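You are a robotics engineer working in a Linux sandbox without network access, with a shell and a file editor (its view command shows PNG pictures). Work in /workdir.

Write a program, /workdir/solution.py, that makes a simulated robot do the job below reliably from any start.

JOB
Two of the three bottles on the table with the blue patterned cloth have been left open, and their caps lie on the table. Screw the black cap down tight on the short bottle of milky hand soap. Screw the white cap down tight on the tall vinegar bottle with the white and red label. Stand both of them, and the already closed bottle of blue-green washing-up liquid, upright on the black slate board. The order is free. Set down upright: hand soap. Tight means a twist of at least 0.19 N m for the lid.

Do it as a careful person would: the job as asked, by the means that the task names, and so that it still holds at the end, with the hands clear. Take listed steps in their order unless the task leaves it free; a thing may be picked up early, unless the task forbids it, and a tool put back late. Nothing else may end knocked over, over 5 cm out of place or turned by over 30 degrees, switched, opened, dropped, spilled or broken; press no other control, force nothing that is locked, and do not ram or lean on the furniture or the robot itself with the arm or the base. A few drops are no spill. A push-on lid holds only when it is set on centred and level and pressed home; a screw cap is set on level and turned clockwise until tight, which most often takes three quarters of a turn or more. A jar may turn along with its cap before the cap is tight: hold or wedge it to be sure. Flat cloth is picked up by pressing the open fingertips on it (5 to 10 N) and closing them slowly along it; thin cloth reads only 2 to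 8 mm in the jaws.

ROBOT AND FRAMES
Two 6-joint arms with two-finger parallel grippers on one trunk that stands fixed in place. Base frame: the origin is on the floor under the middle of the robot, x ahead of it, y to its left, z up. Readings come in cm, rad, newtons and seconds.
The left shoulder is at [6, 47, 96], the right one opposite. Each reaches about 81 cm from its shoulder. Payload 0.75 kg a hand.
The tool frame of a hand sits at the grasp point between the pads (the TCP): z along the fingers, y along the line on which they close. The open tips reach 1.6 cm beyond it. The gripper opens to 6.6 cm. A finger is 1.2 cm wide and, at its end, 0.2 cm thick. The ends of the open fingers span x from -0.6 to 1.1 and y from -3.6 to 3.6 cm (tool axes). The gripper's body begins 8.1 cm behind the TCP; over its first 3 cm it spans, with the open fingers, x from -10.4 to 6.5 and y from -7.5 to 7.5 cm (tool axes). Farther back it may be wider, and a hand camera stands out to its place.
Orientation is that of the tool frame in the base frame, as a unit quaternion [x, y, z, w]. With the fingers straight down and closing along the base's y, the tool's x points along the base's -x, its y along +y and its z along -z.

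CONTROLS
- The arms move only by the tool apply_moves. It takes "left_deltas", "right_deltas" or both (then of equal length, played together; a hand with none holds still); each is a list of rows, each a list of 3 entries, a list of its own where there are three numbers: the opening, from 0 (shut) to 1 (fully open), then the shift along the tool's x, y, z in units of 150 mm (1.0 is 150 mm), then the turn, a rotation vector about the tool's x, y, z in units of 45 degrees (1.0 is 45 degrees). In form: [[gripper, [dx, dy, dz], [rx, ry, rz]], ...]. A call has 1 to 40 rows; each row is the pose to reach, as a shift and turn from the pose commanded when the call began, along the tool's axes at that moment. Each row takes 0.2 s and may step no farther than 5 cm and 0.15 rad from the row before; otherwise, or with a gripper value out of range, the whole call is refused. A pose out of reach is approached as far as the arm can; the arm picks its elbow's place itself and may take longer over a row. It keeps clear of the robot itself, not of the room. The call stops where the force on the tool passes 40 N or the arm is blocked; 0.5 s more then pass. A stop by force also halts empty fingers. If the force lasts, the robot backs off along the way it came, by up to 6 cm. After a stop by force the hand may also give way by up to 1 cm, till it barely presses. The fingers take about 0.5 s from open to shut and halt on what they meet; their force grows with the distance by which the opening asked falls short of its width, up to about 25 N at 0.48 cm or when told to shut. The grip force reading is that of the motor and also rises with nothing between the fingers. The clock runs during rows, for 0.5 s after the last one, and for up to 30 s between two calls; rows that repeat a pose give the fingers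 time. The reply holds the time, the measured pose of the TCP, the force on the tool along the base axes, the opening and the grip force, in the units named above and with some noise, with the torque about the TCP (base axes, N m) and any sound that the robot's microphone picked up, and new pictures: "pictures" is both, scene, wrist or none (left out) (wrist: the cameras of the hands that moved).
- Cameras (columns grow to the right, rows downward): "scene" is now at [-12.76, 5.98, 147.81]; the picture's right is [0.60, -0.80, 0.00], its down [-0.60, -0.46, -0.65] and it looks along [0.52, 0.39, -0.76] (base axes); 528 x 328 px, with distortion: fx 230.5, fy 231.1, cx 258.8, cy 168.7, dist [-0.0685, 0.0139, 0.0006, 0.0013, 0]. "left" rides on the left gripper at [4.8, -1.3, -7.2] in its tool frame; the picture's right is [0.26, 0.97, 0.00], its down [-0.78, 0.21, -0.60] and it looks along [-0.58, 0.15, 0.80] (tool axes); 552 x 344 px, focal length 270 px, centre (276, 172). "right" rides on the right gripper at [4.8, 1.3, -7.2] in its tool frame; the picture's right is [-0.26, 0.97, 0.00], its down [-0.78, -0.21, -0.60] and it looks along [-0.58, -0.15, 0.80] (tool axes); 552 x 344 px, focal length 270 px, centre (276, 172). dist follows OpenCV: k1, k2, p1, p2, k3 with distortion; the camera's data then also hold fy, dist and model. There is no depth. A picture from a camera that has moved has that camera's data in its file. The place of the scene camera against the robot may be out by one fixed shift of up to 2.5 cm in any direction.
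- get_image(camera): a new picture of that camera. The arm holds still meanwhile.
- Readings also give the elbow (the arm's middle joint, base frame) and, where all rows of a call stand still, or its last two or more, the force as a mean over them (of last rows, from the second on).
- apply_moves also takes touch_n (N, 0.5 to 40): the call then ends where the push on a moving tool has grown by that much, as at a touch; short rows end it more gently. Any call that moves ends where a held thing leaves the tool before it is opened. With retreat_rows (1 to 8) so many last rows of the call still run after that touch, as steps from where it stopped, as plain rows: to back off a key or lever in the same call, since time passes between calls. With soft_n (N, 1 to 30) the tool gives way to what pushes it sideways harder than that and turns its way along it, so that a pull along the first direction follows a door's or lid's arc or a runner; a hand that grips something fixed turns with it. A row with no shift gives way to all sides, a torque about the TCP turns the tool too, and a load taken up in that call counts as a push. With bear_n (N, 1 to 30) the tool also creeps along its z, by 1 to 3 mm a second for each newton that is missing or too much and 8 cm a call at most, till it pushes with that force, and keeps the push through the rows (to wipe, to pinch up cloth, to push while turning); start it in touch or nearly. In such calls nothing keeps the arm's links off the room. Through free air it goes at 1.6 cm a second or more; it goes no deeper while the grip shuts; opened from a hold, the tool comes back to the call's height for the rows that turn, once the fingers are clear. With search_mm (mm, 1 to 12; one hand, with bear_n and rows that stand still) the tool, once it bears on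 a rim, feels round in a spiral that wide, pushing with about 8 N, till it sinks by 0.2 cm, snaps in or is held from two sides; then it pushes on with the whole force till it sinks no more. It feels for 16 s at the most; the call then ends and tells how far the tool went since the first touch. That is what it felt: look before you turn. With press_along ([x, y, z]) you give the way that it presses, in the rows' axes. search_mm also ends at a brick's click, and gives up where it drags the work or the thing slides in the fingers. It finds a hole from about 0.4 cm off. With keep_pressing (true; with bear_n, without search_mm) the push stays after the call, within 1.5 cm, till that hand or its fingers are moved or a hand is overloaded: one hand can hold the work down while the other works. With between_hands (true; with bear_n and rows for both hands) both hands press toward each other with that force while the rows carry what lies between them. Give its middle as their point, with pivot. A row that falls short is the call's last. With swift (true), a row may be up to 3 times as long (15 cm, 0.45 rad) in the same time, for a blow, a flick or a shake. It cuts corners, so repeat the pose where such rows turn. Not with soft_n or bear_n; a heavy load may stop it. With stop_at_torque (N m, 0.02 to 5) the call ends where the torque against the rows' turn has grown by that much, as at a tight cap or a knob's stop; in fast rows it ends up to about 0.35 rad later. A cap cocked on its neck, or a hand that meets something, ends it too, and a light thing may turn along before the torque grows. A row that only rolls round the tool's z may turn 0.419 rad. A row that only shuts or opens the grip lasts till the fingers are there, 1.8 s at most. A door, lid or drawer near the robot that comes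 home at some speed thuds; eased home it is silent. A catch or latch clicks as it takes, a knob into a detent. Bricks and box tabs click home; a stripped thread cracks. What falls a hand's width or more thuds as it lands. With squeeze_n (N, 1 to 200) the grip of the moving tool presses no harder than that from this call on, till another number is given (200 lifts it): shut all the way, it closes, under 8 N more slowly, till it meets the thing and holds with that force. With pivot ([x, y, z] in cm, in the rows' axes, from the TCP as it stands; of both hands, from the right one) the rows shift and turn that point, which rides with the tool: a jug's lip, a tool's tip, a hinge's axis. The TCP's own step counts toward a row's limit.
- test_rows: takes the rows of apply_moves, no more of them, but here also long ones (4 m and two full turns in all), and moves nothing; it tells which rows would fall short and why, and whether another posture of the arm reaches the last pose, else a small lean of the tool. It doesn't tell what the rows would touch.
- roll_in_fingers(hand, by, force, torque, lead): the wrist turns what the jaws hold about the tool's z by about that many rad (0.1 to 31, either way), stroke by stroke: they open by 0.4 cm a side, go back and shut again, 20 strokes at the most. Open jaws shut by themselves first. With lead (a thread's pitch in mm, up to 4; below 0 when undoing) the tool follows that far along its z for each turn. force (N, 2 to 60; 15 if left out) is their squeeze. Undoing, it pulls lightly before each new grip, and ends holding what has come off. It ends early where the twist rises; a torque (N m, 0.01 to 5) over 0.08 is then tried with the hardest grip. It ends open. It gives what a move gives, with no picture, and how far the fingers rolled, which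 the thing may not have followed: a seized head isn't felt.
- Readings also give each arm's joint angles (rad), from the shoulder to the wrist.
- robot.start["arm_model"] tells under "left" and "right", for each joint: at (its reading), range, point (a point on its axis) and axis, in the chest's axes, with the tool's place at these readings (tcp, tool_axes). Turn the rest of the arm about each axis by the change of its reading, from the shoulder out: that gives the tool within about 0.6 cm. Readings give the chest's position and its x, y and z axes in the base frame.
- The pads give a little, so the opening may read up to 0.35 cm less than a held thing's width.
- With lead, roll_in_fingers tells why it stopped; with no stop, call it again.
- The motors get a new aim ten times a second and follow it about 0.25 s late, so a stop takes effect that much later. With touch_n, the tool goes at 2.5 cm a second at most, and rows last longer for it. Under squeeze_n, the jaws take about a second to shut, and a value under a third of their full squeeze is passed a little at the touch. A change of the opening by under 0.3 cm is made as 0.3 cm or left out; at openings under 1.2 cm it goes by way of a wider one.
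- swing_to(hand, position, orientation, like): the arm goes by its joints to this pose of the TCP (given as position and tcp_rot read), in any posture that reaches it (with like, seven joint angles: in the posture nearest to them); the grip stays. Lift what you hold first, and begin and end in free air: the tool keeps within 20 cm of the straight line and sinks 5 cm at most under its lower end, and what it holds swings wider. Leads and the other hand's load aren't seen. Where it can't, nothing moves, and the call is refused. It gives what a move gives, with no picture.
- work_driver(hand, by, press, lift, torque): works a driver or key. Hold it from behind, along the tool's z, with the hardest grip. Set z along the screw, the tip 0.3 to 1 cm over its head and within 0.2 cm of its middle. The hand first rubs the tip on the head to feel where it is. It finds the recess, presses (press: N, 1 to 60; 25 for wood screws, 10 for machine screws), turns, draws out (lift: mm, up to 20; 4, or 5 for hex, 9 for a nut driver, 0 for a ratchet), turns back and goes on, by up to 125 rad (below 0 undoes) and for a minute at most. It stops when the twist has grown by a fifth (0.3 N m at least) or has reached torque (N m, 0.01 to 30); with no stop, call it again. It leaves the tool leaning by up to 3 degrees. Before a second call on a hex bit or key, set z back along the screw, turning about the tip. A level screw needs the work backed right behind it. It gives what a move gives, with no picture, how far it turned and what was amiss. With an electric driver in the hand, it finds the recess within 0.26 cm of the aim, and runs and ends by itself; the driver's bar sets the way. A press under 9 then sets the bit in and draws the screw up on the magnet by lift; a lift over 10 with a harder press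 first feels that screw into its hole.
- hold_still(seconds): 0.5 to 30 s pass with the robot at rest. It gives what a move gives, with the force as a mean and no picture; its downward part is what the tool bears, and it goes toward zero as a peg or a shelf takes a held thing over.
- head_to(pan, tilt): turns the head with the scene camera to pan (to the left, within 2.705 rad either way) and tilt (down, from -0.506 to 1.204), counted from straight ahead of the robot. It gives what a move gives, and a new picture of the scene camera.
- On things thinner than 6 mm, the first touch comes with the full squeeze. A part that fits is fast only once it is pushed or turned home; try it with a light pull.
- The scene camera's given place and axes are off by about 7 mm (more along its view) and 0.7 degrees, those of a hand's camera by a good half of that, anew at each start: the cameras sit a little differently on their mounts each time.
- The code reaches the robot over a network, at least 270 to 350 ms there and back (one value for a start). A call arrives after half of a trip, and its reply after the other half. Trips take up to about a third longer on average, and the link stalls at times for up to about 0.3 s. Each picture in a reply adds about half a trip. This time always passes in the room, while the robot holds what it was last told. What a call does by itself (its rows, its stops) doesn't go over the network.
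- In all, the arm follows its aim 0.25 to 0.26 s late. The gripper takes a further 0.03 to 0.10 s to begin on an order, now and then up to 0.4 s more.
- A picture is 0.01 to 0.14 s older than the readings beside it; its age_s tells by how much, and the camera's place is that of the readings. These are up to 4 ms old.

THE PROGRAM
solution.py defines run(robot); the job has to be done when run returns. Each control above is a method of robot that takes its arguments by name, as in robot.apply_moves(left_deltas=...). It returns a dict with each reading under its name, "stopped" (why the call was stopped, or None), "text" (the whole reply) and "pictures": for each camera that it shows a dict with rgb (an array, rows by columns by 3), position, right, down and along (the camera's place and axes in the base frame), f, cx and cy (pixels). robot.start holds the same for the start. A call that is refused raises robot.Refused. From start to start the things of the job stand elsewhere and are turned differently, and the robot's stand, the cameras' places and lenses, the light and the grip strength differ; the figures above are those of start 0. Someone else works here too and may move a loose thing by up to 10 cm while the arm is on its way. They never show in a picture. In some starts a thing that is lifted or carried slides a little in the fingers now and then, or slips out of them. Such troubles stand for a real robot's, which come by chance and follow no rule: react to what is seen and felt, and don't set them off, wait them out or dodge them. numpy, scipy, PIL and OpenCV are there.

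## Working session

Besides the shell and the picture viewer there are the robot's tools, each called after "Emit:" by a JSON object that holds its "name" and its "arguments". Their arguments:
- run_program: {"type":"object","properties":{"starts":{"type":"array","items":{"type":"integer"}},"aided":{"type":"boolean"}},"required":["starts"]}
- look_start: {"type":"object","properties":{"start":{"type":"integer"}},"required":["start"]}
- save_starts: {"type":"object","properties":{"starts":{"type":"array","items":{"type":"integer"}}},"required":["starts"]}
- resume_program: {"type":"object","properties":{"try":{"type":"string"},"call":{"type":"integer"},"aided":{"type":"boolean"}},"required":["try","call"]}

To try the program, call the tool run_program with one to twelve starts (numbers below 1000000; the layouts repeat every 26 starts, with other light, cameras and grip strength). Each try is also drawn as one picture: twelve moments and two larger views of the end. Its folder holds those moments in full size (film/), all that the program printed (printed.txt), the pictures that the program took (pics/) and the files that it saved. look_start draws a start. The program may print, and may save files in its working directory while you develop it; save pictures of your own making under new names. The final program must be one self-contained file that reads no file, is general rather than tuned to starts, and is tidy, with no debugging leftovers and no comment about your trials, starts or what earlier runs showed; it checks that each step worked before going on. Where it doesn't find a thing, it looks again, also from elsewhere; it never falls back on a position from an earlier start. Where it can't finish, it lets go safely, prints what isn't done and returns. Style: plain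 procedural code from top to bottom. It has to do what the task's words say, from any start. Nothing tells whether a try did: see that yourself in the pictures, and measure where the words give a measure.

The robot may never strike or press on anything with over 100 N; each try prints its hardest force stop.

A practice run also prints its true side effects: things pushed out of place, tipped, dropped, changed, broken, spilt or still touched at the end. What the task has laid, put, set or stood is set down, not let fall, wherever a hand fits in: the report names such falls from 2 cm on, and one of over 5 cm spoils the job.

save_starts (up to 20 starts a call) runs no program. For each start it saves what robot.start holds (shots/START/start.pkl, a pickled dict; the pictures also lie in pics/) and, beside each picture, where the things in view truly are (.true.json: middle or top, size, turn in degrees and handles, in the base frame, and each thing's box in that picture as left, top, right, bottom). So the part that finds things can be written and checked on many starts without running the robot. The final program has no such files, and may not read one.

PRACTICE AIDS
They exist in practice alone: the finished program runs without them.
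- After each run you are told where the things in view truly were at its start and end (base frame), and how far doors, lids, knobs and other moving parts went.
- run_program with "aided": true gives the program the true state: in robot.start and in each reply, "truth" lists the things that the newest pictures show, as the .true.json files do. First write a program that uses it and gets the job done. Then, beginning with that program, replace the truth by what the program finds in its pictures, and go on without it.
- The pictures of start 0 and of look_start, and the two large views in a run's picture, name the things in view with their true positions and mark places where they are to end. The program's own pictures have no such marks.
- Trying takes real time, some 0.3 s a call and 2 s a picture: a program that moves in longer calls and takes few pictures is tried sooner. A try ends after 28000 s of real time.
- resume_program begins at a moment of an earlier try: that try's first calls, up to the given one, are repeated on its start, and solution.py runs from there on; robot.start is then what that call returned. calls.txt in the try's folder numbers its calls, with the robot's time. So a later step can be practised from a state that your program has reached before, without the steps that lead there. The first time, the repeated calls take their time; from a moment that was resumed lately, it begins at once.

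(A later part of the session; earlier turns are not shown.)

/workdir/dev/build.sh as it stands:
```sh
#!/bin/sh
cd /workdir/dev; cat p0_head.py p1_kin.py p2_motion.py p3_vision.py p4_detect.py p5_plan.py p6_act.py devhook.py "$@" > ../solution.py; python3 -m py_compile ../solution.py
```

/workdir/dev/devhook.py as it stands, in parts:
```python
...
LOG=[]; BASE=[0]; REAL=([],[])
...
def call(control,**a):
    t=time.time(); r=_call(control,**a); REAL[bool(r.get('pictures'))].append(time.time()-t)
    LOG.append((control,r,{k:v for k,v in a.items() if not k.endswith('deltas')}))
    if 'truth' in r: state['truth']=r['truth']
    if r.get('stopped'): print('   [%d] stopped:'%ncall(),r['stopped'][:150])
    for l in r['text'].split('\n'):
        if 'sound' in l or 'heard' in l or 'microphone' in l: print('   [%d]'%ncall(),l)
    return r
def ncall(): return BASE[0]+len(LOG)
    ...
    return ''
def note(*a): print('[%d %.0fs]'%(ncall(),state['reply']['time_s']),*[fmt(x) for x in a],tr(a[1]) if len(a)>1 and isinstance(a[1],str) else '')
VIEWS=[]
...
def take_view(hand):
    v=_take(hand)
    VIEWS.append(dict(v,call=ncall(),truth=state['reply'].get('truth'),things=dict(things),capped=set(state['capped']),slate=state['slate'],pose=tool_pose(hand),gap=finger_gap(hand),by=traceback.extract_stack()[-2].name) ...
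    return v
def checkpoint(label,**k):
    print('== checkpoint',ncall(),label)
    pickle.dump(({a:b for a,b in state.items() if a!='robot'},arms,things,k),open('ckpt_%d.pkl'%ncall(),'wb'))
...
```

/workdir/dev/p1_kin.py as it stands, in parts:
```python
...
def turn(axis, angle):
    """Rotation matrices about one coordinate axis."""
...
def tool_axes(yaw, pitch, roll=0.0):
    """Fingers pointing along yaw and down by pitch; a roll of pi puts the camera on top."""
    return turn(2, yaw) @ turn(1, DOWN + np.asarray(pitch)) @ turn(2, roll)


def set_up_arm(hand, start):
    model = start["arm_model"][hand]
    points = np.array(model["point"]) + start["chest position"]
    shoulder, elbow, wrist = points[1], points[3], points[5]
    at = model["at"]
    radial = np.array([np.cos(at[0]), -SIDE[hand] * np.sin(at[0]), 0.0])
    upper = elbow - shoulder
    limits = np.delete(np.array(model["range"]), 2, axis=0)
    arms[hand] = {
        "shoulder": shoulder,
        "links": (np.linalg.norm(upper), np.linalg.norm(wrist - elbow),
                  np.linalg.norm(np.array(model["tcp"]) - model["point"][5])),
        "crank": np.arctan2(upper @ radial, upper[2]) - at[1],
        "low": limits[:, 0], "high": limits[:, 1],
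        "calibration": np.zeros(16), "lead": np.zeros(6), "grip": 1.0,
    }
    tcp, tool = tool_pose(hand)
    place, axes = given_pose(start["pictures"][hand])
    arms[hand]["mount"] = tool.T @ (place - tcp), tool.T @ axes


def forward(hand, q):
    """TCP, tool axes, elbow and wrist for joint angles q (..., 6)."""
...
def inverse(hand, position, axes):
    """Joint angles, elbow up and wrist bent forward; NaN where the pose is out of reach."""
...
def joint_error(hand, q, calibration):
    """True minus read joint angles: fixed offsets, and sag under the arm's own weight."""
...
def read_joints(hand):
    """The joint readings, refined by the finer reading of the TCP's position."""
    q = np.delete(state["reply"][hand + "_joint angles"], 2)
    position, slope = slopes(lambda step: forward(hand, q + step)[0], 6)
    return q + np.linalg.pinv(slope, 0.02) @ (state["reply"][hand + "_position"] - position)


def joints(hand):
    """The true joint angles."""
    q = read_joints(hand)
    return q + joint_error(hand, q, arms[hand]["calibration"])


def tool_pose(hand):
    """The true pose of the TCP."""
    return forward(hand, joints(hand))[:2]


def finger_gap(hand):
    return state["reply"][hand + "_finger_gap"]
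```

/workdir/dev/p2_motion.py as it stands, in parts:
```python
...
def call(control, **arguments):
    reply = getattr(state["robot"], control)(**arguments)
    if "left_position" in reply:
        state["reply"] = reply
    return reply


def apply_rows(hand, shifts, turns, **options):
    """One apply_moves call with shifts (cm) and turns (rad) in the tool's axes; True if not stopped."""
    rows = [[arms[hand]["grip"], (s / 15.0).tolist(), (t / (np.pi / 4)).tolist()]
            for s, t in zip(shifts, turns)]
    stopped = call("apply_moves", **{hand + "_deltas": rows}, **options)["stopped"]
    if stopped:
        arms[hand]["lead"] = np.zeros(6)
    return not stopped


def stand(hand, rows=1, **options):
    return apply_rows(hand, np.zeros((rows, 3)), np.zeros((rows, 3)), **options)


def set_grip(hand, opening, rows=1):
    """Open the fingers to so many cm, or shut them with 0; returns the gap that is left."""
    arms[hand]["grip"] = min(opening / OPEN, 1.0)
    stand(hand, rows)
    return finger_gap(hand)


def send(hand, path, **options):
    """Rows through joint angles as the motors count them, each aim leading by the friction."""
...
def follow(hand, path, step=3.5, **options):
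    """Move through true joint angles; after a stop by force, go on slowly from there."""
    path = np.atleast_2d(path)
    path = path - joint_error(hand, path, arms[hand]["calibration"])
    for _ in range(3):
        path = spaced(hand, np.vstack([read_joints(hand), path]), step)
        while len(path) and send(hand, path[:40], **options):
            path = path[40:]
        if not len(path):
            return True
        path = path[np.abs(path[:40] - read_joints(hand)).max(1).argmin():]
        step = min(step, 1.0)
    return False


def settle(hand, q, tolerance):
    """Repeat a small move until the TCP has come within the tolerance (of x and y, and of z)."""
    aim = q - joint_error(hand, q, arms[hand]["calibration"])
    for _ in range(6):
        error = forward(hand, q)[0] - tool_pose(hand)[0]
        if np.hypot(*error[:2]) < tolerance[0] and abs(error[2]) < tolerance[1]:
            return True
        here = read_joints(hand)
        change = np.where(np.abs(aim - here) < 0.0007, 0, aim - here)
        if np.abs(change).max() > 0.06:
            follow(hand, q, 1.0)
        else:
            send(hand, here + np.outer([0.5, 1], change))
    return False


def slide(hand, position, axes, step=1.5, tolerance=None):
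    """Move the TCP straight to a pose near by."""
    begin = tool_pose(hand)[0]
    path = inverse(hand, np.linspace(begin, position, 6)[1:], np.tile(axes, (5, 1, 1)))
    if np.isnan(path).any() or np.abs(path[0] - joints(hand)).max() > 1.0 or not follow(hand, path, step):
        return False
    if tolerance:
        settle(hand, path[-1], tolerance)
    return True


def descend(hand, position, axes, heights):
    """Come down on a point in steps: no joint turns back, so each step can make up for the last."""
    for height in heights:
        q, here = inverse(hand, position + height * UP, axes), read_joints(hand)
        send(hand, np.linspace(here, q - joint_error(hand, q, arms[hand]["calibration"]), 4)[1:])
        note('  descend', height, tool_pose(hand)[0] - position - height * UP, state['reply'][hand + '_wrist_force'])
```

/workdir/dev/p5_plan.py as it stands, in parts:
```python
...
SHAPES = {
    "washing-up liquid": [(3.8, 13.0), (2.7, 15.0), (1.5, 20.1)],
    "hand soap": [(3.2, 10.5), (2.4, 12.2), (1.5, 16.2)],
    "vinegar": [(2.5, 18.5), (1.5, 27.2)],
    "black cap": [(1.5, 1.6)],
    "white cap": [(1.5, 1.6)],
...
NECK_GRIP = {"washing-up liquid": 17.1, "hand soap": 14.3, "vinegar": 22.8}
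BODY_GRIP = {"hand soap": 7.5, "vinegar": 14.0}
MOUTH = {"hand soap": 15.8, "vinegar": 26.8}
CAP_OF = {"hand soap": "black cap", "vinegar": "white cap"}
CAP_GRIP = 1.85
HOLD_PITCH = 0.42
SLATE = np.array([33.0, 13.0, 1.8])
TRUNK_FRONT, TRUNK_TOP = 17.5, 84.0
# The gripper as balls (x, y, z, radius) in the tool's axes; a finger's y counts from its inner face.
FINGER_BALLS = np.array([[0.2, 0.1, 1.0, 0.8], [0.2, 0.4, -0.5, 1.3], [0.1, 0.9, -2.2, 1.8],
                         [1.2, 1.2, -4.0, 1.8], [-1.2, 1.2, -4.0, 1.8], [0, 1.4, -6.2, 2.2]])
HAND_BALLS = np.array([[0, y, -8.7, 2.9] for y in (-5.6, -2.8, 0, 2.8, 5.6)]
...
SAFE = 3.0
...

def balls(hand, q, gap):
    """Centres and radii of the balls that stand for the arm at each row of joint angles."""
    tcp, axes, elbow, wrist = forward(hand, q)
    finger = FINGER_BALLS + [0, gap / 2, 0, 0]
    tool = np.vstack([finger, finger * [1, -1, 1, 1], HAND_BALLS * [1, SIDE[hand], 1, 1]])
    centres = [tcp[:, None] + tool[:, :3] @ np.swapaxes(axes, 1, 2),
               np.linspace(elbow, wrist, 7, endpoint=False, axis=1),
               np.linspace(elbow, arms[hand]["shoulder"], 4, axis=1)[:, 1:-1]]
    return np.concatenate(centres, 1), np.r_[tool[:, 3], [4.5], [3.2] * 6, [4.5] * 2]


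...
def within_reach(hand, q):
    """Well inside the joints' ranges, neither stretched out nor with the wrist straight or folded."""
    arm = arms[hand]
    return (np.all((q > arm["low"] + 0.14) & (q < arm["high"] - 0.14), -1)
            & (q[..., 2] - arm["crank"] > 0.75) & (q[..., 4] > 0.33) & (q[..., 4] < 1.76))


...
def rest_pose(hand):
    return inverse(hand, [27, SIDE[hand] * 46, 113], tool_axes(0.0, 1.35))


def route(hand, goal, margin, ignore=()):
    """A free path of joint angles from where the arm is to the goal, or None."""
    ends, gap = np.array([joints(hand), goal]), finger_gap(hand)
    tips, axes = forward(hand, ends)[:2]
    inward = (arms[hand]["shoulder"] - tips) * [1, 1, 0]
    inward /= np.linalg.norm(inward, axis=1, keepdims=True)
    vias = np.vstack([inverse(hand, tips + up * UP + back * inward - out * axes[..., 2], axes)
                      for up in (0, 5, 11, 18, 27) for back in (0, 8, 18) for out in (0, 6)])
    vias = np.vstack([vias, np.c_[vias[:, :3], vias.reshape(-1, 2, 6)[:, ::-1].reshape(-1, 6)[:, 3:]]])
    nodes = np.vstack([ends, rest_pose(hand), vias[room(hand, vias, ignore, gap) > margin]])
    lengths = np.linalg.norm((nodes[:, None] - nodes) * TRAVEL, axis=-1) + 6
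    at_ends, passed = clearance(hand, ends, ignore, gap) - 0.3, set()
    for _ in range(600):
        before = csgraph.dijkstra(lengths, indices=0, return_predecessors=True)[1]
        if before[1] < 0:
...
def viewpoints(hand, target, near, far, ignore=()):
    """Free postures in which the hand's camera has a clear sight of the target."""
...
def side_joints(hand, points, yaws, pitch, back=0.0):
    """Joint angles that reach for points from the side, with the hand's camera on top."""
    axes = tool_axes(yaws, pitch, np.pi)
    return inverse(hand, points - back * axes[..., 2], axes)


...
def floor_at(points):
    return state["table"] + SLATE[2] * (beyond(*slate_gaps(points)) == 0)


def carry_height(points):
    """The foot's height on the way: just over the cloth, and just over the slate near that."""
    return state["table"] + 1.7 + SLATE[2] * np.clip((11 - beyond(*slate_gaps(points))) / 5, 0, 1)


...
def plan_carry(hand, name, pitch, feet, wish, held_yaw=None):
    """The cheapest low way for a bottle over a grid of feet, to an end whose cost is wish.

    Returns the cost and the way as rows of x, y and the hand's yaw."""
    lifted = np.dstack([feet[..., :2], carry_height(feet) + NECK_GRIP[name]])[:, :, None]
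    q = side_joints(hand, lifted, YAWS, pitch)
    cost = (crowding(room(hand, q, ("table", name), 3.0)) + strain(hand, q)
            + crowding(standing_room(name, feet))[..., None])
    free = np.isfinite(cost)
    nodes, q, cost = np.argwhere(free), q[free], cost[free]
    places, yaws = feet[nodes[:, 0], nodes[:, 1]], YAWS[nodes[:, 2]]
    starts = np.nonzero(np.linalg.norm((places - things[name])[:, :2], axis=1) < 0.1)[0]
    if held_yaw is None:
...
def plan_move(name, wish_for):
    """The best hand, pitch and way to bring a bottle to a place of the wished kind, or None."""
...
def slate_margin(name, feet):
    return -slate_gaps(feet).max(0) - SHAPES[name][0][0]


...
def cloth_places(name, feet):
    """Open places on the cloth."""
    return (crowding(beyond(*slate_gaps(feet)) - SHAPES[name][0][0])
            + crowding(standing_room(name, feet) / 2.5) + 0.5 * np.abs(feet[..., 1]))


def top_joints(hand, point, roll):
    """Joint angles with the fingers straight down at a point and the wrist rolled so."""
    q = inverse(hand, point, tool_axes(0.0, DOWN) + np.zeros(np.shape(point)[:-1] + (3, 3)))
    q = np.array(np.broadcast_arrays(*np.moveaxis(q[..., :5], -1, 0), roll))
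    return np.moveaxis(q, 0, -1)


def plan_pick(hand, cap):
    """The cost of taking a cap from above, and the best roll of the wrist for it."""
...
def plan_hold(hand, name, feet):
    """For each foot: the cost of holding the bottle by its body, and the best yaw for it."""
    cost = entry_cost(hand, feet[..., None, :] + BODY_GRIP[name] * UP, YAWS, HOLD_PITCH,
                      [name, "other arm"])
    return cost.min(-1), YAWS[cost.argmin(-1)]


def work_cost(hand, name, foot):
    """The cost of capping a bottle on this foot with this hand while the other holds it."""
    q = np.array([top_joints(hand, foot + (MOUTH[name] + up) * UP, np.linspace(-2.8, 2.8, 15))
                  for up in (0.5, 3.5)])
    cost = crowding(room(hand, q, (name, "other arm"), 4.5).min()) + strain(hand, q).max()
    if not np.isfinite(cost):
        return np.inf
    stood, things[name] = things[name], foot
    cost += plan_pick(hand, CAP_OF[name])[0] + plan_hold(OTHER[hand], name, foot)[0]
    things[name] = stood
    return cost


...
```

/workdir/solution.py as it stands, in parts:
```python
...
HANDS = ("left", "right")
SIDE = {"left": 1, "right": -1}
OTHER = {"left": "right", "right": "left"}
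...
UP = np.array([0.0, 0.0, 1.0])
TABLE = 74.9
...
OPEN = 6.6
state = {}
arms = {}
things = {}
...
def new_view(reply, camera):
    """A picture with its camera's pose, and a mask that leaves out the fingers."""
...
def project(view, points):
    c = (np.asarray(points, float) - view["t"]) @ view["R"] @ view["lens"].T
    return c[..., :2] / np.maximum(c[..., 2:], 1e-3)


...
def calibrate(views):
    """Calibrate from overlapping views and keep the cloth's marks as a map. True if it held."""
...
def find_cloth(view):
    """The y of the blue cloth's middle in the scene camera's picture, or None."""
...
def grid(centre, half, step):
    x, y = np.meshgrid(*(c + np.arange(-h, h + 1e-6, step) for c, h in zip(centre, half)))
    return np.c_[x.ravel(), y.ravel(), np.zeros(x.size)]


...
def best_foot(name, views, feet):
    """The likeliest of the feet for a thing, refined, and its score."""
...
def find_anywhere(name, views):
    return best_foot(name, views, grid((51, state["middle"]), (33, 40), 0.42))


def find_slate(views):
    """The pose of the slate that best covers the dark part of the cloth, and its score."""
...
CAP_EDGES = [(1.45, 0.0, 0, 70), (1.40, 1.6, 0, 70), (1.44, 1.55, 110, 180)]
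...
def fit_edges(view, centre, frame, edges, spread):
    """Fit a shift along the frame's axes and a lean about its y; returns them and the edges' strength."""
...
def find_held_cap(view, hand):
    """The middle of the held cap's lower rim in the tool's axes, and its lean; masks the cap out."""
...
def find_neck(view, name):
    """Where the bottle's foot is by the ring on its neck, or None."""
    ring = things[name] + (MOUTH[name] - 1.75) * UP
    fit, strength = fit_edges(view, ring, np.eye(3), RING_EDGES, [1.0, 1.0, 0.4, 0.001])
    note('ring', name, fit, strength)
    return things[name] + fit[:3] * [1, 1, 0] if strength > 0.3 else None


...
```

Emit:
{"name": "resume_program", "arguments": {"try": "016_start4", "call": 120, "aided": true}}

```text
start 4: the program ran to its end; ended at 378 s after 45 calls; force stops 0; side effects: hand soap is still touched; hand soap/cap is still touched; picture: runs/024_start4/film.png
truly, at the start (base frame, cm): washing-up liquid bottle middle [27.8, -3.7, 84.8], turned -110.0 degrees; slate board middle [58.5, 4.8, 75.8], turned -178.0 degrees; hand soap bottle middle [37.0, 19.0, 82.8], turned 0.0 degrees; vinegar cleaner bottle middle [37.0, -9.0, 88.3], turned 0.0 degrees; lid middle [27.8, -3.7, 94.2], turned -110.0 degrees; lid middle [27.0, -12.0, 75.7], turned 0.0 degrees; lid middle [27.0, 22.0, 75.7], turned 0.0 degrees
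truly, at the end (base frame, cm): washing-up liquid bottle middle [65.0, 4.7, 86.6], turned -70.0 degrees; slate board middle [58.5, 4.8, 75.8], turned -178.0 degrees; hand soap bottle middle [34.3, 11.4, 82.8], turned 1.0 degrees; vinegar cleaner bottle middle [37.0, -9.0, 88.3], turned 0.0 degrees; lid middle [34.3, 11.4, 90.3], turned -144.0 degrees; lid middle [27.0, -12.0, 75.7], turned 0.0 degrees; lid middle [65.0, 4.7, 96.0], turned -70.0 degrees
0.02 -0.23 -0.  ] 0.64  true [34.3, 11.4, 82.8] tilt 0 yaw 0.0
[148 354s]   descend 2.10 [ 0.11 -0.16  0.11] [11.9, -15.5, 2.9] 
[149 356s]   descend 1.40 [ 0.01 -0.    0.02] [2.3, -4.9, 5.9] 
[150 357s]   descend 0.70 [0.08 0.02 0.16] [2.5, -3.8, 7.0] 
[151 359s]   descend 0 [ 0.01 -0.04  0.03] [2.2, -3.3, 5.4] 
[152 360s] regripped hand soap 2.84 [ 0.   -0.   -0.04]  true [34.3, 11.4, 82.8] tilt 0 yaw 0.0
[152] regrip tcp [ 0.   -0.   16.46] q7 2.81 F [1.28, -2.89, 7.83] Mz 0.02 / -0.05 gap 2.84 bottle [34.3, 11.4, 82.8] t0 y0.0 | lid [34.3, 11.4, 90.3] t0 y-156.0
[153] step tcp [ 0.05 -0.09 16.44] q7 2.77 F [8.2, -11.1, 13.3] Mz 0.43 / -0.31 gap 2.84 bottle [34.3, 11.4, 82.8] t0 y0.0 | lid [34.4, 11.3, 90.3] t0 y-156.0
[154] step tcp [ 0.06 -0.07 16.43] q7 2.69 F [4.7, -6.7, 9.0] Mz 0.67 / -0.44 gap 2.84 bottle [34.3, 11.4, 82.8] t1 y0.0 | lid [34.4, 11.3, 90.3] t1 y-157.0
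[155] step tcp [ 0.07 -0.04 16.42] q7 2.62 F [4.2, -6.4, 8.5] Mz 0.80 / -0.52 gap 2.84 bottle [34.4, 11.4, 82.8] t1 y0.0 | lid [34.4, 11.3, 90.3] t1 y-157.0
[156] step tcp [ 0.06 -0.06 16.42] q7 2.54 F [4.1, -6.4, 7.1] Mz 0.73 / -0.61 gap 2.84 bottle [34.3, 11.4, 82.8] t0 y0.0 | lid [34.4, 11.4, 90.3] t0 y-157.0
[157] step tcp [ 0.01 -0.14 16.41] q7 2.46 F [3.3, -7.6, 7.4] Mz 0.70 / -0.58 gap 2.86 bottle [34.3, 11.4, 82.8] t0 y0.0 | lid [34.4, 11.4, 90.3] t0 y-157.0
[158] open tcp [ 0.04 -0.12 16.41] q7 2.47 F [1.82, -2.1, 1.49] Mz -0.01 / -0.02 gap 3.96 bottle [34.3, 11.4, 82.8] t0 y0.0 | lid [34.3, 11.5, 90.3] t0 y-156.0
[160] undo tcp [-0.02 -0.14 16.39] q7 2.47 F [9.8, -12.3, 13.3] Mz -0.41 / 0.23 gap 2.84 bottle [34.3, 11.4, 82.8] t0 y0.0 | lid [34.3, 11.4, 90.3] t0 y-156.0
[161] undo tcp [-0.03 -0.15 16.39] q7 2.50 F [9.6, -11.5, 13.5] Mz -0.47 / 0.21 gap 2.84 bottle [34.3, 11.4, 82.8] t0 y0.0 | lid [34.3, 11.4, 90.3] t0 y-154.0
[162] undo tcp [-0.03 -0.16 16.39] q7 2.55 F [8.6, -9.6, 10.9] Mz -0.50 / 0.24 gap 2.84 bottle [34.3, 11.4, 82.8] t0 y0.0 | lid [34.3, 11.4, 90.3] t0 y-151.0
[163] undo tcp [-0.02 -0.17 16.39] q7 2.59 F [9.0, -11.3, 12.5] Mz -0.45 / 0.35 gap 2.84 bottle [34.3, 11.4, 82.8] t0 y1.0 | lid [34.3, 11.4, 90.3] t0 y-149.0
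[164] undo tcp [-0.02 -0.17 16.4 ] q7 2.63 F [5.9, -6.6, 9.6] Mz -0.39 / 0.27 gap 2.84 bottle [34.3, 11.4, 82.8] t0 y1.0 | lid [34.3, 11.4, 90.3] t0 y-147.0
[165] undo tcp [-0.01 -0.17 16.4 ] q7 2.68 F [8.9, -11.9, 12.5] Mz -0.38 / 0.31 gap 2.84 bottle [34.3, 11.4, 82.8] t0 y1.0 | lid [34.3, 11.4, 90.3] t0 y-144.0
real 149 [(42, 140), (3, 7)]
```

```bash
cd /workdir/dev; cat ../runs/024_start4/printed.txt | cut -c1-200 | grep -v 'descend [123]' | head -22
```

```text
[122 302s] held cap [-0.16  0.06 -0.    0.11] 0.63 
[122 302s] ring hand soap [0.1  0.11 0.07 0.  ] 0.45  true [34.5, 11.4, 82.8] tilt 1 yaw 0.0
[126 308s]   descend 0.80 [-0.02 -0.02 -0.02] [2.5, -3.8, 6.4] 
[127 312s] set hand soap [-0.01  0.03  0.76]  true [34.4, 11.4, 82.8] tilt 0 yaw 1.0
[127] set tcp [-0.01 -0.25 16.88] q7 2.85 F [7.71, -10.69, 8.59] Mz 0.02 / -0.08 gap 2.84 bottle [34.4, 11.4, 82.8] t0 y1.0 | lid [34.5, 11.3, 90.7] t7 y114.0
[130 317s] cap on neck hand soap [-0.   -0.03  0.03 -0.  ] 0.65  true [34.4, 11.4, 82.8] tilt 0 yaw 1.0
[133 322s]   descend 0.70 [-0.07  0.05  0.09] [2.6, -3.6, 6.4] 
[134 323s]   descend 0 [0.07 0.03 0.02] [2.2, -3.8, 6.2] 
[135 325s] regripped hand soap 2.80 [-0.01  0.04 -0.11]  true [34.5, 11.4, 82.8] tilt 0 yaw 0.0
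[135] regrip tcp [-0.01  0.04 16.39] q7 2.85 F [-5.04, 6.6, 2.12] Mz 0.02 / -0.09 gap 2.8 bottle [34.5, 11.4, 82.8] t0 y0.0 | lid [34.5, 11.4, 90.6] t0 y114.0
   [136] stopped: stopped in row 33 (left hand): the torque grew by the amount asked; the commanded pose is now the measured one
[136] turn tcp [-0.05  0.01 16.09] q7 -1.60 F [1.2, -0.7, 1.3] Mz -0.25 / 0.08 gap 2.8 bottle [34.5, 11.4, 82.8] t1 y1.0 | lid [34.5, 11.3, 90.3] t0 y-141.0
[137] step tcp [-0.06  0.01 16.09] q7 -1.65 F [3.2, -4.0, 1.2] Mz 0.31 / -0.29 gap 2.8 bottle [34.5, 11.4, 82.8] t0 y1.0 | lid [34.5, 11.3, 90.3] t0 y-144.0
[138] step tcp [-0.06  0.02 16.08] q7 -1.75 F [-0.6, -0.5, -1.0] Mz 0.37 / -0.34 gap 2.8 bottle [34.5, 11.4, 82.8] t0 y1.0 | lid [34.5, 11.3, 90.3] t0 y-150.0
[139] step tcp [-0.06  0.02 16.07] q7 -1.85 F [-1.1, 0.6, -1.3] Mz 0.36 / -0.28 gap 2.8 bottle [34.5, 11.4, 82.8] t0 y1.0 | lid [34.5, 11.3, 90.3] t0 y-155.0
[140] step tcp [ 0.03  0.04 16.09] q7 -1.94 F [4.0, -5.2, 2.0] Mz 0.59 / -0.56 gap 2.82 bottle [34.4, 11.4, 82.8] t0 y0.0 | lid [34.5, 11.3, 90.3] t0 y-156.0
[141] step tcp [ 0.14  0.07 16.07] q7 -2.06 F [3.0, -3.7, 1.2] Mz 0.32 / -0.40 gap 2.8 bottle [34.4, 11.4, 82.8] t0 y0.0 | lid [34.4, 11.3, 90.3] t0 y-156.0
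[142] step tcp [ 0.2   0.05 16.09] q7 -2.14 F [-0.5, 1.8, -1.7] Mz 0.53 / -0.39 gap 2.76 bottle [34.4, 11.4, 82.8] t0 y0.0 | lid [34.4, 11.4, 90.3] t0 y-156.0
[143] step tcp [ 0.21  0.08 16.09] q7 -2.24 F [6.8, -5.7, 2.7] Mz 0.51 / -0.47 gap 2.76 bottle [34.2, 11.5, 82.8] t0 y0.0 | lid [34.2, 11.4, 90.3] t0 y-156.0
[147 352s] cap on neck hand soap [-0.21  0.02 -0.23 -0.  ] 0.64  true [34.3, 11.4, 82.8] tilt 0 yaw 0.0
[150 357s]   descend 0.70 [0.08 0.02 0.16] [2.5, -3.8, 7.0] 
[151 359s]   descend 0 [ 0.01 -0.04  0.03] [2.2, -3.3, 5.4] 
```

```bash
cd /workdir/dev
python3 - <<'E'
s=open('p2_motion.py').read()
s=s.replace('''    if stopped:
        arms[hand]["lead"] = np.zeros(6)
    return not stopped
''','''    if stopped:
        arms[hand]["lead"] = np.zeros(6)
    load = arms[hand]["load"]
    if load and finger_gap(hand) < 0.6:
        arms[hand]["load"] = None
        raise RuntimeError(f"the {load} has slipped out of the {hand} hand")
    return not stopped
''')
s=s.replace('''        path = path[np.abs(path[:40] - read_joints(hand)).max(1).argmin():]
        step = min(step, 1.0)
    return False
''','''        stand(hand, 2)
        path = path[np.abs(path[:40] - read_joints(hand)).max(1).argmin():]
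        step = min(step, 1.0)
    raise RuntimeError(f"the {hand} arm is held up on its way")
''').replace('''        if not len(path):
            return True
''','''        if not len(path):
            return
''')
s=s.replace('''    if np.isnan(path).any() or np.abs(path[0] - joints(hand)).max() > 1.0 or not follow(hand, path, step):
        return False
    if tolerance:
        settle(hand, path[-1], tolerance)
    return True
''','''    if not np.abs(np.diff(path, axis=0, prepend=joints(hand)[None])).max() < 1.0:
        raise RuntimeError(f"the {hand} arm does not reach that far")
    follow(hand, path, step)
    if tolerance:
        settle(hand, path[-1], tolerance)
''')
s=s.replace('''    for _ in range(6):
        error = forward(hand, q)[0] - tool_pose(hand)[0]
        if np.hypot(*error[:2]) < tolerance[0] and abs(error[2]) < tolerance[1]:
            return True
''','''    for _ in range(5):
        error = forward(hand, q)[0] - tool_pose(hand)[0]
        if np.hypot(*error[:2]) < tolerance[0] and abs(error[2]) < tolerance[1]:
            return
''').replace('''        if np.abs(change).max() > 0.06:
            follow(hand, q, 1.0)
        else:
            send(hand, here + np.outer([0.5, 1], change))
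    return False
''','''        if np.abs(change).max() > 0.06:
            follow(hand, q, 1.0)
        else:
            send(hand, here + np.outer([0.5, 1], change))
''')
s=s.replace('''        q, here = inverse(hand, position + height * UP, axes), read_joints(hand)
        send(hand, np.linspace(here, q - joint_error(hand, q, arms[hand]["calibration"]), 4)[1:])
        note('  descend', height, tool_pose(hand)[0] - position - height * UP, state['reply'][hand + '_wrist_force'])
''','''        follow(hand, inverse(hand, position + height * UP, axes), 0.7)
    note('  descended', tool_pose(hand)[0] - position - height * UP)
''')
open('p2_motion.py','w').write(s)
s=open('p1_kin.py').read()
s=s.replace('"grip": 1.0,','"grip": 1.0, "load": None,')
open('p1_kin.py','w').write(s)
s=open('p5_plan.py').read()
s=s.replace("NECK_GRIP[name]","grip_height(name)")
s=s.replace('''def balls(hand''','''def grip_height(name):
    """Where a bottle is carried: by its neck, or by its cap where that covers the neck."""
    return MOUTH[name] - 0.4 if name == "hand soap" and name in state["capped"] else NECK_GRIP[name]


def balls(hand''')
s=s.replace('state["table"] + 1.7 + SLATE[2]','state["table"] + 2.2 + SLATE[2]')
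s=s.replace('''    cost += plan_pick(hand, CAP_OF[name])[0] + plan_hold(OTHER[hand], name, foot)[0]
''','''    cost += plan_hold(OTHER[hand], name, foot)[0]
    if name not in state["capped"]:
        cost += plan_pick(hand, CAP_OF[name])[0]
''')
open('p5_plan.py','w').write(s)
E
cat > p6_act.py <<'E'


# ---------------------------------------------------------------- looking

def take_view(hand):
    """A picture from the hand's camera, with the other arm masked out."""
    stand(hand, pictures="wrist")
    view, other = new_view(state["reply"], hand), OTHER[hand]
    centres, radii = balls(other, joints(other)[None], finger_gap(other))
    depths = (centres[0] - view["t"]) @ view["R"][:, 2]
    for pixel, depth, radius in zip(project(view, centres[0]), depths, radii):
        if depth > radius + 2 and not arms[other]["load"]:
            cv2.circle(view["mask"], pixel.astype(int).tolist(), int(view["lens"][0, 0] * radius / depth), 0, -1)
    return view


def go(hand, goal, ignore=()):
    for margin, step in ((SAFE, 3.5), (2.0, 2.0), (1.2, 1.2)):
        path = route(hand, goal, margin, ignore)
        if path is not None:
            return follow(hand, path, step)
    raise RuntimeError(f"the {hand} arm has no free way")


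def rest(hand):
    if np.abs(joints(hand) - rest_pose(hand)).max() > 0.08:
        go(hand, rest_pose(hand))


def rise(hand):
    """Lift the hand over the top of all bottles, wherever they may stand."""
    tcp, axes = tool_pose(hand)
    path = [joints(hand)]
    for _ in range(20):
        centres, radii = balls(hand, path[-1][None], OPEN)
        if (centres[0, :, 2] - radii).min() > state["table"] + 30:
            break
        tcp = tcp + 2 * UP - 0.4 * inward(hand, tcp) * -1
        q = inverse(hand, tcp, axes)
        smooth = within_reach(hand, q) and np.abs(q - path[-1]).max() < 0.3
        path.append(q if smooth else path[-1] - [0, 0.04, 0, 0, 0, 0])
    if len(path) > 1:
        follow(hand, path[1:], 2.0)


def survey(hand, targets):
    """Views of the targets from postures that differ as much as they can."""
    chosen = [joints(hand)]
    for target in targets:
        q = viewpoints(hand, np.r_[target, TABLE], 40, 56)
        if len(q):
            apart = np.linalg.norm((q[:, None] - chosen) * [2, 2, 2, 1, 1.5, 0.5], axis=-1).min(1)
            chosen.append(q[apart.argmax()])
    views = []
    for q in sorted(chosen[1:], key=lambda q: q[5]):
        go(hand, q)
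        views.append(take_view(hand))
    rest(hand)
    return views


def look_around(targets):
    """Survey with both hands, keeping them over all that may stand on the table."""
    state["unsure"] = True
    for hand in HANDS:
        rest(hand)
    views = survey("left", targets) + survey("right", targets)
    state["unsure"] = False
    return views


def locate_cloth():
    for pan, tilt in ((0.0, 0.9), (0.2, 0.8), (-0.2, 1.0)):
        state["middle"] = find_cloth(new_view(call("head_to", pan=pan, tilt=tilt), "scene"))
        if state["middle"] is not None:
            return
    raise RuntimeError("the blue cloth is not to be seen")


def locate_things():
    """Find the slate, the bottles and the loose caps; the first time, also calibrate the arms."""
    views = look_around(np.array(SURVEY_TARGETS) + [0, state["middle"]])
    if not state["calibrated"]:
        state["calibrated"] = calibrate(views)
        note('calibrated', state["calibrated"], state['middle'], state['table'], state['dbg2'])
        if not state["calibrated"]:
            raise RuntimeError("the cloth's pattern is too faint to go by")
    slate, score = find_slate(views)
    note('slate', slate[0], np.degrees(slate[1]), score)
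    if score < 0.3:
        raise RuntimeError("the slate is not to be seen")
    state["slate"] = slate
    things.clear()
    in_use = [CAP_OF.get(name) for name in state["capped"]] + [arms[hand]["load"] for hand in HANDS]
    for name in SHAPES:
        if name not in in_use:
            foot, score = find_anywhere(name, views)
            note('found', name, foot, score)
            if score < 0.12:
                raise RuntimeError(f"the {name} is not to be seen")
            things[name] = foot


def confirm(name, hand):
    """Refine a thing's place from near by; fails if it is no longer there."""
    foot, score = best_foot(name, [take_view(hand)], grid(things[name], (1.8, 1.8), 0.3))
    note('confirm', name, foot - things[name], score)
    if score < 0.2 or np.linalg.norm(foot - things[name]) > 1.6:
        raise RuntimeError(f"the {name} is not where it was")
    things[name] = foot


# ---------------------------------------------------------------- handling bottles

def shut_on(hand, name, least, most):
    gap = set_grip(hand, 0, 3)
    note('gripped', name, gap, tool_pose(hand)[0] - things.get(name, 0))
    if not least < gap < most:
        raise RuntimeError(f"the {hand} hand has no proper hold of the {name}")
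    arms[hand]["load"] = name


def let_go(hand, opening):
    arms[hand]["load"] = None
    set_grip(hand, opening, 2)


def reach_in(hand, name, height, yaw, pitch, short=0.0):
    """Come at a bottle from the side with open fingers, and look at it again on the way."""
    axes = tool_axes(yaw, pitch, np.pi)
    arms[hand]["grip"] = 1.0
    go(hand, side_joints(hand, things[name] + height * UP, yaw, pitch, 8.0))
    confirm(name, hand)
    point = things[name] + height * UP
    slide(hand, point - 4.5 * axes[:, 2], axes, tolerance=(0.15, 0.4))
    take_view(hand)
    slide(hand, point - short * axes[:, 2], axes, 1.0, (0.25, 0.3))


def draw_back(hand):
    let_go(hand, OPEN)
    tcp, axes = tool_pose(hand)
    slide(hand, tcp - 8 * axes[:, 2], axes, 1.2)


def set_down(hand, rows):
    """Lower the bottle until it bears on what is under it."""
    stand(hand, rows, bear_n=3, press_along=(-UP @ tool_pose(hand)[1]).tolist())


def move_bottle(name, plan):
    hand, pitch, way = plan["hand"], plan["pitch"], plan["way"]
    note('move', name, hand, pitch, way[0], way[-1], plan['cost'])
    rest(OTHER[hand])
    reach_in(hand, name, grip_height(name), way[0, 2], pitch)
    shut_on(hand, name, 1.0, 3.3)
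    take_view(hand)
    way[0, :2] = things[name][:2]
    way[1:-1] = (way[:-2] + 2 * way[1:-1] + way[2:]) / 4
    path = side_joints(hand, np.c_[way[:, :2], carry_height(way) + grip_height(name)], way[:, 2], pitch)
    follow(hand, path[0], 0.7)
    settle(hand, path[0], (0.6, 0.6))
    for k in range(1, len(path), 7):
        follow(hand, path[k:k + 7], 1.5)
        note('carry', name, finger_gap(hand), tool_pose(hand)[0] - forward(hand, path[k:k + 7][-1])[0])
    take_view(hand)
    foot = np.r_[way[-1, :2], floor_at(way[-1])]
    descend(hand, foot + grip_height(name) * UP, tool_axes(way[-1, 2], pitch, np.pi), (1.5, 0.8))
    set_down(hand, 8)
    note('down', name, tool_pose(hand)[0] - foot - grip_height(name) * UP, finger_gap(hand))
    things[name] = np.r_[tool_pose(hand)[0][:2], foot[2]]
    draw_back(hand)
    view = take_view(hand)
    foot, score = best_foot(name, [view], grid(things[name], (1.8, 1.8), 0.3))
    note('stands', name, foot - things[name], score)
    if score > 0.4:
        things[name] = foot


# ---------------------------------------------------------------- handling caps

def pick_cap(hand, cap):
    roll = plan_pick(hand, cap)[1]
    arms[hand]["grip"] = 5.0 / OPEN
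    go(hand, top_joints(hand, things[cap] + (CAP_GRIP + 6) * UP, roll))
    confirm(cap, hand)
    point, axes = forward(hand, top_joints(hand, things[cap] + CAP_GRIP * UP, roll))[:2]
    descend(hand, point, axes, (3.0, 2.0))
    take_view(hand)
    descend(hand, point, axes, (1.3, 0.65, 0))
    shut_on(hand, cap, 2.7, 3.1)
    del things[cap]
    slide(hand, point + 4 * UP, axes)


def put_cap_down(hand):
    """Lay the cap that a hand still holds on a free place."""
    cap = arms[hand]["load"]
    choices = []
    for foot in grid((31, state["middle"] + 14 * SIDE[hand]), (6, 12), 3.0) + state["table"] * UP:
        things[cap] = foot
        cost, roll = plan_pick(hand, cap)
        choices.append((cost + cloth_places(cap, foot), roll, foot))
    cost, roll, foot = min(choices, key=lambda choice: choice[0])
    del things[cap]
    point, axes = forward(hand, top_joints(hand, foot + CAP_GRIP * UP, roll))[:2]
    go(hand, top_joints(hand, point + 5 * UP, roll))
    descend(hand, point, axes, (2.5, 1.5, 0.7))
    stand(hand, 6, bear_n=3)
    let_go(hand, 5.0)
    things[cap] = foot
    slide(hand, point + 5 * UP, axes)


def above_neck(hand, name):
    """Joint angles from which the hand's camera sees the neck past the held cap."""
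    point, roll = things[name] + (MOUTH[name] + CAP_GRIP + 3.2) * UP, STROKE * SIDE[hand]
    return top_joints(hand, point - 1.5 * forward(hand, top_joints(hand, point, roll))[1][:, 0], roll)


def set_cap_on(hand, name):
    """Hook the cap's lower edge over the neck and draw it across until it sinks. True if it did."""
    view = take_view(hand)
    rim, lean = find_held_cap(view, hand)
    foot = find_neck(view, name)
    if foot is None:
        return False
    things[name] = foot
    level = forward(hand, above_neck(hand, name))[1]
    low_side = 1 if lean > 0.05 else -1
    axes = level @ turn(1, lean - 0.16 * low_side)
    centred = foot + MOUTH[name] * UP - axes @ rim
    descend(hand, centred + (0.05 + 0.3 * low_side) * level[:, 0], axes, (3.0, 2.2, 1.5, 0.8))
    for rows, across in ((4, 0.6 if low_side > 0 else 0.4), (1, 0.35), (1, 0.35), (1, -0.3)):
        shares = np.r_[np.zeros(rows), np.linspace(0.2, 1, 5), np.ones(4)]
        shifts = np.outer(shares, -low_side * across * level[:, 0] @ axes)
        apply_rows(hand, shifts, 0 * shifts, bear_n=3)
        note('set', name, (tool_pose(hand)[0] - centred) @ level, lids(name))
        if centred[2] - tool_pose(hand)[0][2] > 0.6:
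            return True
    slide(hand, tool_pose(hand)[0] + 2.5 * UP, axes, 0.7)
    return False


def twist(hand, angle, step, **options):
    """Roll the hand clockwise about the cap; True if nothing stopped it."""
    turns = np.outer(np.linspace(0, angle, int(abs(angle) / step) + 2)[1:], [0, 0, 1])
    return apply_rows(hand, 0 * turns, turns, **options)


def stroke_left(hand):
    return STROKE + SIDE[hand] * joints(hand)[5]


def leave_cap(hand, name):
    let_go(hand, 4.6)
    follow(hand, top_joints(hand, things[name] + (MOUTH[name] + 3.6) * UP, joints(hand)[5]), 1.2)


def take_cap_on_neck(hand, name):
    """Roll back and take the cap on the bottle by its middle, for a new stroke."""
    if stroke_left(hand) < 2 * STROKE - 0.3:
        twist(hand, stroke_left(hand) - 2 * STROKE, 0.38)
    rim = things[name] + (MOUTH[name] - 1.0) * UP
    fit, strength = fit_edges(take_view(hand), rim, np.eye(3), CAP_EDGES, [0.9, 0.9, 0.3, 0.001])
    note('cap on neck', name, fit, strength, lids(name))
    if strength > 0.3:
        things[name] = things[name] + fit[:3] * [1, 1, 0]
    q = top_joints(hand, things[name] + (MOUTH[name] + 0.7) * UP, joints(hand)[5])
    descend(hand, *forward(hand, q)[:2], (2.1, 1.4, 0.7, 0))
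    gap = set_grip(hand, 0, 3)
    note('regripped', name, gap)
    if gap < 0.6:
        state["capped"].remove(name)
        raise RuntimeError(f"the {CAP_OF[name]} has fallen off")
    return gap > 2.7


def tighten(hand):
    """Turn on in small steps through the seal to the thread's end. True if the twist stays high."""
    twists = []
    while len(twists) < 5:
        twist(hand, 0.1, 0.06)
        twists.append(state["reply"][hand + "_moment"][2])
        if twists[-1] > 0.5 or (len(twists) > 1 and max(twists[-2:]) < TIGHT):
            break
    note('tighten', np.array(twists), finger_gap(hand))
    return np.mean(twists[-2:]) > TIGHT and finger_gap(hand) > 2.6


def screw_down(hand, name):
    """Turn the cap stroke by stroke until it is tight."""
    for _ in range(5):
        if take_cap_on_neck(hand, name):
            tight, before = False, stroke_left(hand)
            while not tight and stroke_left(hand) > 0.8:
                if twist(hand, stroke_left(hand) - 0.3, 0.14, bear_n=2, stop_at_torque=0.15):
                    break
                tight = tighten(hand)
            state["turned"][name] += before - stroke_left(hand)
            note('turned', name, state["turned"][name], tight, tool_pose(hand)[0] - things[name], lids(name))
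            if tight and state["turned"][name] > 3.5:
                return leave_cap(hand, name)
            if tight:
                # So early a stop means that the cap is cocked: turn it back until it lies level.
                twist(hand, stroke_left(hand) - 2 * STROKE, 0.14)
                state["turned"][name] -= before - stroke_left(hand)
        leave_cap(hand, name)
    raise RuntimeError(f"the {CAP_OF[name]} does not come tight")


def cap_bottle(name, hand):
    """Close a bottle with one hand while the other holds it."""
    holder = OTHER[hand]
    note('cap', name, hand)
    rest(holder)
    if name not in state["capped"]:
        pick_cap(hand, CAP_OF[name])
    go(hand, above_neck(hand, name))
    reach_in(holder, name, BODY_GRIP[name], plan_hold(holder, name, things[name])[1], HOLD_PITCH, 0.4)
    shut_on(holder, name, 2 * SHAPES[name][0][0] - 0.8, 2 * SHAPES[name][0][0] + 0.1)
    checkpoint('held', name=name, hand=hand)
    for _ in range(5):
        if name in state["capped"]:
            break
        follow(hand, above_neck(hand, name), 1.0)
        if set_cap_on(hand, name):
            state["capped"].add(name)
            state["turned"][name] = 0.0
    if name not in state["capped"]:
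        raise RuntimeError(f"the {CAP_OF[name]} does not go on")
    leave_cap(hand, name)
    screw_down(hand, name)
    state["tight"].add(name)
    draw_back(holder)
    view = take_view(holder)
    foot, score = best_foot(name, [view], grid(things[name], (1.8, 1.8), 0.3))
    note('stands', name, foot - things[name], score)
    if score > 0.4:
        things[name] = foot
    rest(holder)


# ---------------------------------------------------------------- the job

def is_placed(name):
    return name in things and slate_margin(name, things[name]) > -0.3


def undone():
    return ([f"the {name} is not capped tight" for name in CAP_OF if name not in state["tight"]]
            + [f"the {name} does not stand on the slate" for name in NECK_GRIP if not is_placed(name)])


def advance(name):
    """Do the next step for one bottle; False if none can be done as things stand."""
    if name in state["tight"]:
        plan = plan_move(name, slate_places)
    else:
        cost, hand = min((work_cost(hand, name, things[name]), hand) for hand in HANDS)
        plan = plan_move(name, work_places) if cost > 10 else None
        note('work cost', name, cost, plan and plan['cost'])
        if np.isfinite(cost) and (plan is None or cost < plan["cost"] + 5):
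            cap_bottle(name, hand)
            return True
    if plan:
        move_bottle(name, plan)
    return plan is not None


def make_room(names):
    """Move a bottle out of a crowded place."""
    for name in state["random"].permutation(names):
        plan = plan_move(name, cloth_places)
        if plan and np.linalg.norm(plan["way"][-1, :2] - things[name][:2]) > 3:
            return move_bottle(name, plan)
    raise RuntimeError("no bottle can be reached")


def check_slate():
    """Look from both sides that all three bottles stand on the slate."""
    views = look_around([state["slate"][0]] * 2)
    for name in NECK_GRIP:
        foot, score = best_foot(name, views, grid(things[name], (2.4, 2.4), 0.3))
        note('final', name, foot - things[name], score, slate_margin(name, foot))
        things[name] = foot
        if score < 0.12:
            raise RuntimeError(f"the {name} is not where it was set down")


def work():
    """Look at how things stand, then go on step by step until the job is done."""
    locate_things()
    for hand in HANDS:
        if arms[hand]["load"]:
            put_cap_down(hand)
    checkpoint('located')
    for _ in range(14):
        names = [name for name in NECK_GRIP if name not in state["tight"] or not is_placed(name)]
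        for hand in HANDS:
            rest(hand)
        if not names:
            check_slate()
            if not undone():
                return
        elif not any(advance(name) for name in names):
            make_room(names)
        checkpoint('step')
    raise RuntimeError("the work does not get on")


def free_hands():
    """Set down a bottle that is held, let go of all but a loose cap, and lift the hands clear."""
    for hand in sorted(HANDS, key=lambda hand: tool_pose(hand)[1][2, 2]):
        if arms[hand]["load"] in NECK_GRIP:
            set_down(hand, 15)
        if tool_pose(hand)[1][2, 2] > -0.7 and tool_pose(hand)[0][2] < state["table"] + 31:
            draw_back(hand)
        elif not arms[hand]["load"]:
            let_go(hand, 5.0)
        rise(hand)


def run(robot):
    state.update(robot=robot, reply=robot.start, table=TABLE, slate=None, unsure=True, calibrated=False,
                 capped={"washing-up liquid"}, tight={"washing-up liquid"}, turned={},
                 random=np.random.default_rng(0))
    for hand in HANDS:
        set_up_arm(hand, robot.start)
        follow(hand, rest_pose(hand))
    locate_cloth()
    for _ in range(4):
        try:
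            work()
            break
        except (RuntimeError, robot.Refused) as trouble:
            print(f"Looking again: {trouble}.")
            note('trouble', everything())
            free_hands()
    print("Not done: " + "; ".join(undone()) + "." if undone() else "Done.")
E
python3 - <<'E'
s=open('/workdir/dev/p6_act.py').read()
s=s.replace("2 * UP - 0.4 * inward(hand, tcp) * -1","2 * UP + 0.4 * inward(hand, tcp)")
open('/workdir/dev/p6_act.py','w').write(s)
s=open('/workdir/dev/p5_plan.py').read()
s=s.replace('''    inward = (arms[hand]["shoulder"] - tips) * [1, 1, 0]
    inward /= np.linalg.norm(inward, axis=1, keepdims=True)
''','').replace("back * inward -","back * inward(hand, tips) -")
s=s.replace('''def route(''','''def inward(hand, points):
    """The level direction from points toward the shoulder."""
    way = (arms[hand]["shoulder"] - points) * [1, 1, 0]
    return way / np.linalg.norm(way, axis=-1, keepdims=True)


def route(''')
s=s.replace('''HOLD_PITCH = 0.42
''','''HOLD_PITCH = 0.42
STROKE = 2.8
# The task's 0.19 N m, and what the wrist's friction adds to its reading.
TIGHT = 0.19 + 0.08
SURVEY_TARGETS = [(34, 0), (60, 0), (34, -15), (34, 15), (42, -8), (58, 8), (42, 8)]
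''')
open('/workdir/dev/p5_plan.py','w').write(s)
s=open('/workdir/dev/devhook.py').read()
s=s.replace("def note(",'''def lids(name):
    T=state.get('truth',[]); b=[t for t in T if t['name'].startswith(name[:4])]
    if not b: return ''
    b=b[0]; l=[t for t in T if t['name']=='lid']
    if not l: return ''
    l=min(l,key=lambda t:np.hypot(*(np.array(t['centre'][:2])-b['centre'][:2])))
    return 'lid %s t%s y%s'%(l['centre'],l['tilt'],l['yaw'])
def everything(): return '; '.join('%s %s t%s'%(t['name'][:5],t['centre'],t['tilt']) for t in state.get('truth',[]))
def note(''')
s=s.replace("    if 'truth' in r: state['truth']=r['truth']\n","""    if 'truth' in r:
        state['truth']=r['truth']; TR.append((ncall(),r['time_s'],r['truth']))
""").replace("LOG=[];","TR=[]; LOG=[];")
s=s.replace("by=traceback.extract_stack()[-2].name","by='/'.join(f.name for f in traceback.extract_stack()[-3:-1])")
open('/workdir/dev/devhook.py','w').write(s)
E
./build.sh; wc -l ../solution.py; cat t_plan.py | head -30
```

```text
1466 ../solution.py
from offl import *
def layout(s):
    T={}
    for f in glob.glob(f'../shots/{s}/pics/*.true.json'):
        for t in json.load(open(f))['things']:
            n=t['name'].split()[0]
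            T[n+('%d'%t['centre'][1] if n=='lid' else '')]=t
    st=pickle.load(open(f'../shots/{s}/start.pkl','rb'))
    state.clear(); things.clear(); state.update(reply=st,table=TABLE,unsure=False,random=np.random.default_rng(0))
    for h in HANDS: set_up_arm(h,st)
    f=lambda t:np.r_[t['centre'][:2],TABLE]
    things.update({'hand soap':f(T['hand']),'vinegar':f(T['vinegar']),'washing-up liquid':f(T['washing-up'])})
    x,y=things['hand soap'][:2]; y0=y-14
    things['black cap']=np.array([x-10,y0+17,TABLE]); things['white cap']=np.array([x-10,y0-17,TABLE])
    if s==25: y0=-15; things['black cap']=np.array([37,2.,TABLE]); things['white cap']=np.array([37,-32.,TABLE])
    state['middle']=y0; yaw=np.radians((T['slate']['yaw']+90)%180-90)
    state['slate']=(np.array(T['slate']['centre'][:2]),yaw)
    for h in HANDS: put(h,rest_pose(h))
def put(h,q):
    p,R=forward(h,q)[:2]; state['reply']=dict(state['reply']); state['reply'][h+'_position']=p; state['reply'][h+'_joint angles']=np.insert(q,2,0)
def simulate():
    out=[]; todo=list(NECK_GRIP); capped={'washing-up liquid'}
    for _ in range(10):
        opts=[]
        for n in todo:
            pl=plan_move(n,slate_places if n in capped else work_places)
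            if pl:
                opts.append((pl['cost']-(30 if n in capped else 0),n,pl))
                if n in capped and pl['cost']<70: break
        if not opts: out.append('STUCK %s'%todo); break
```

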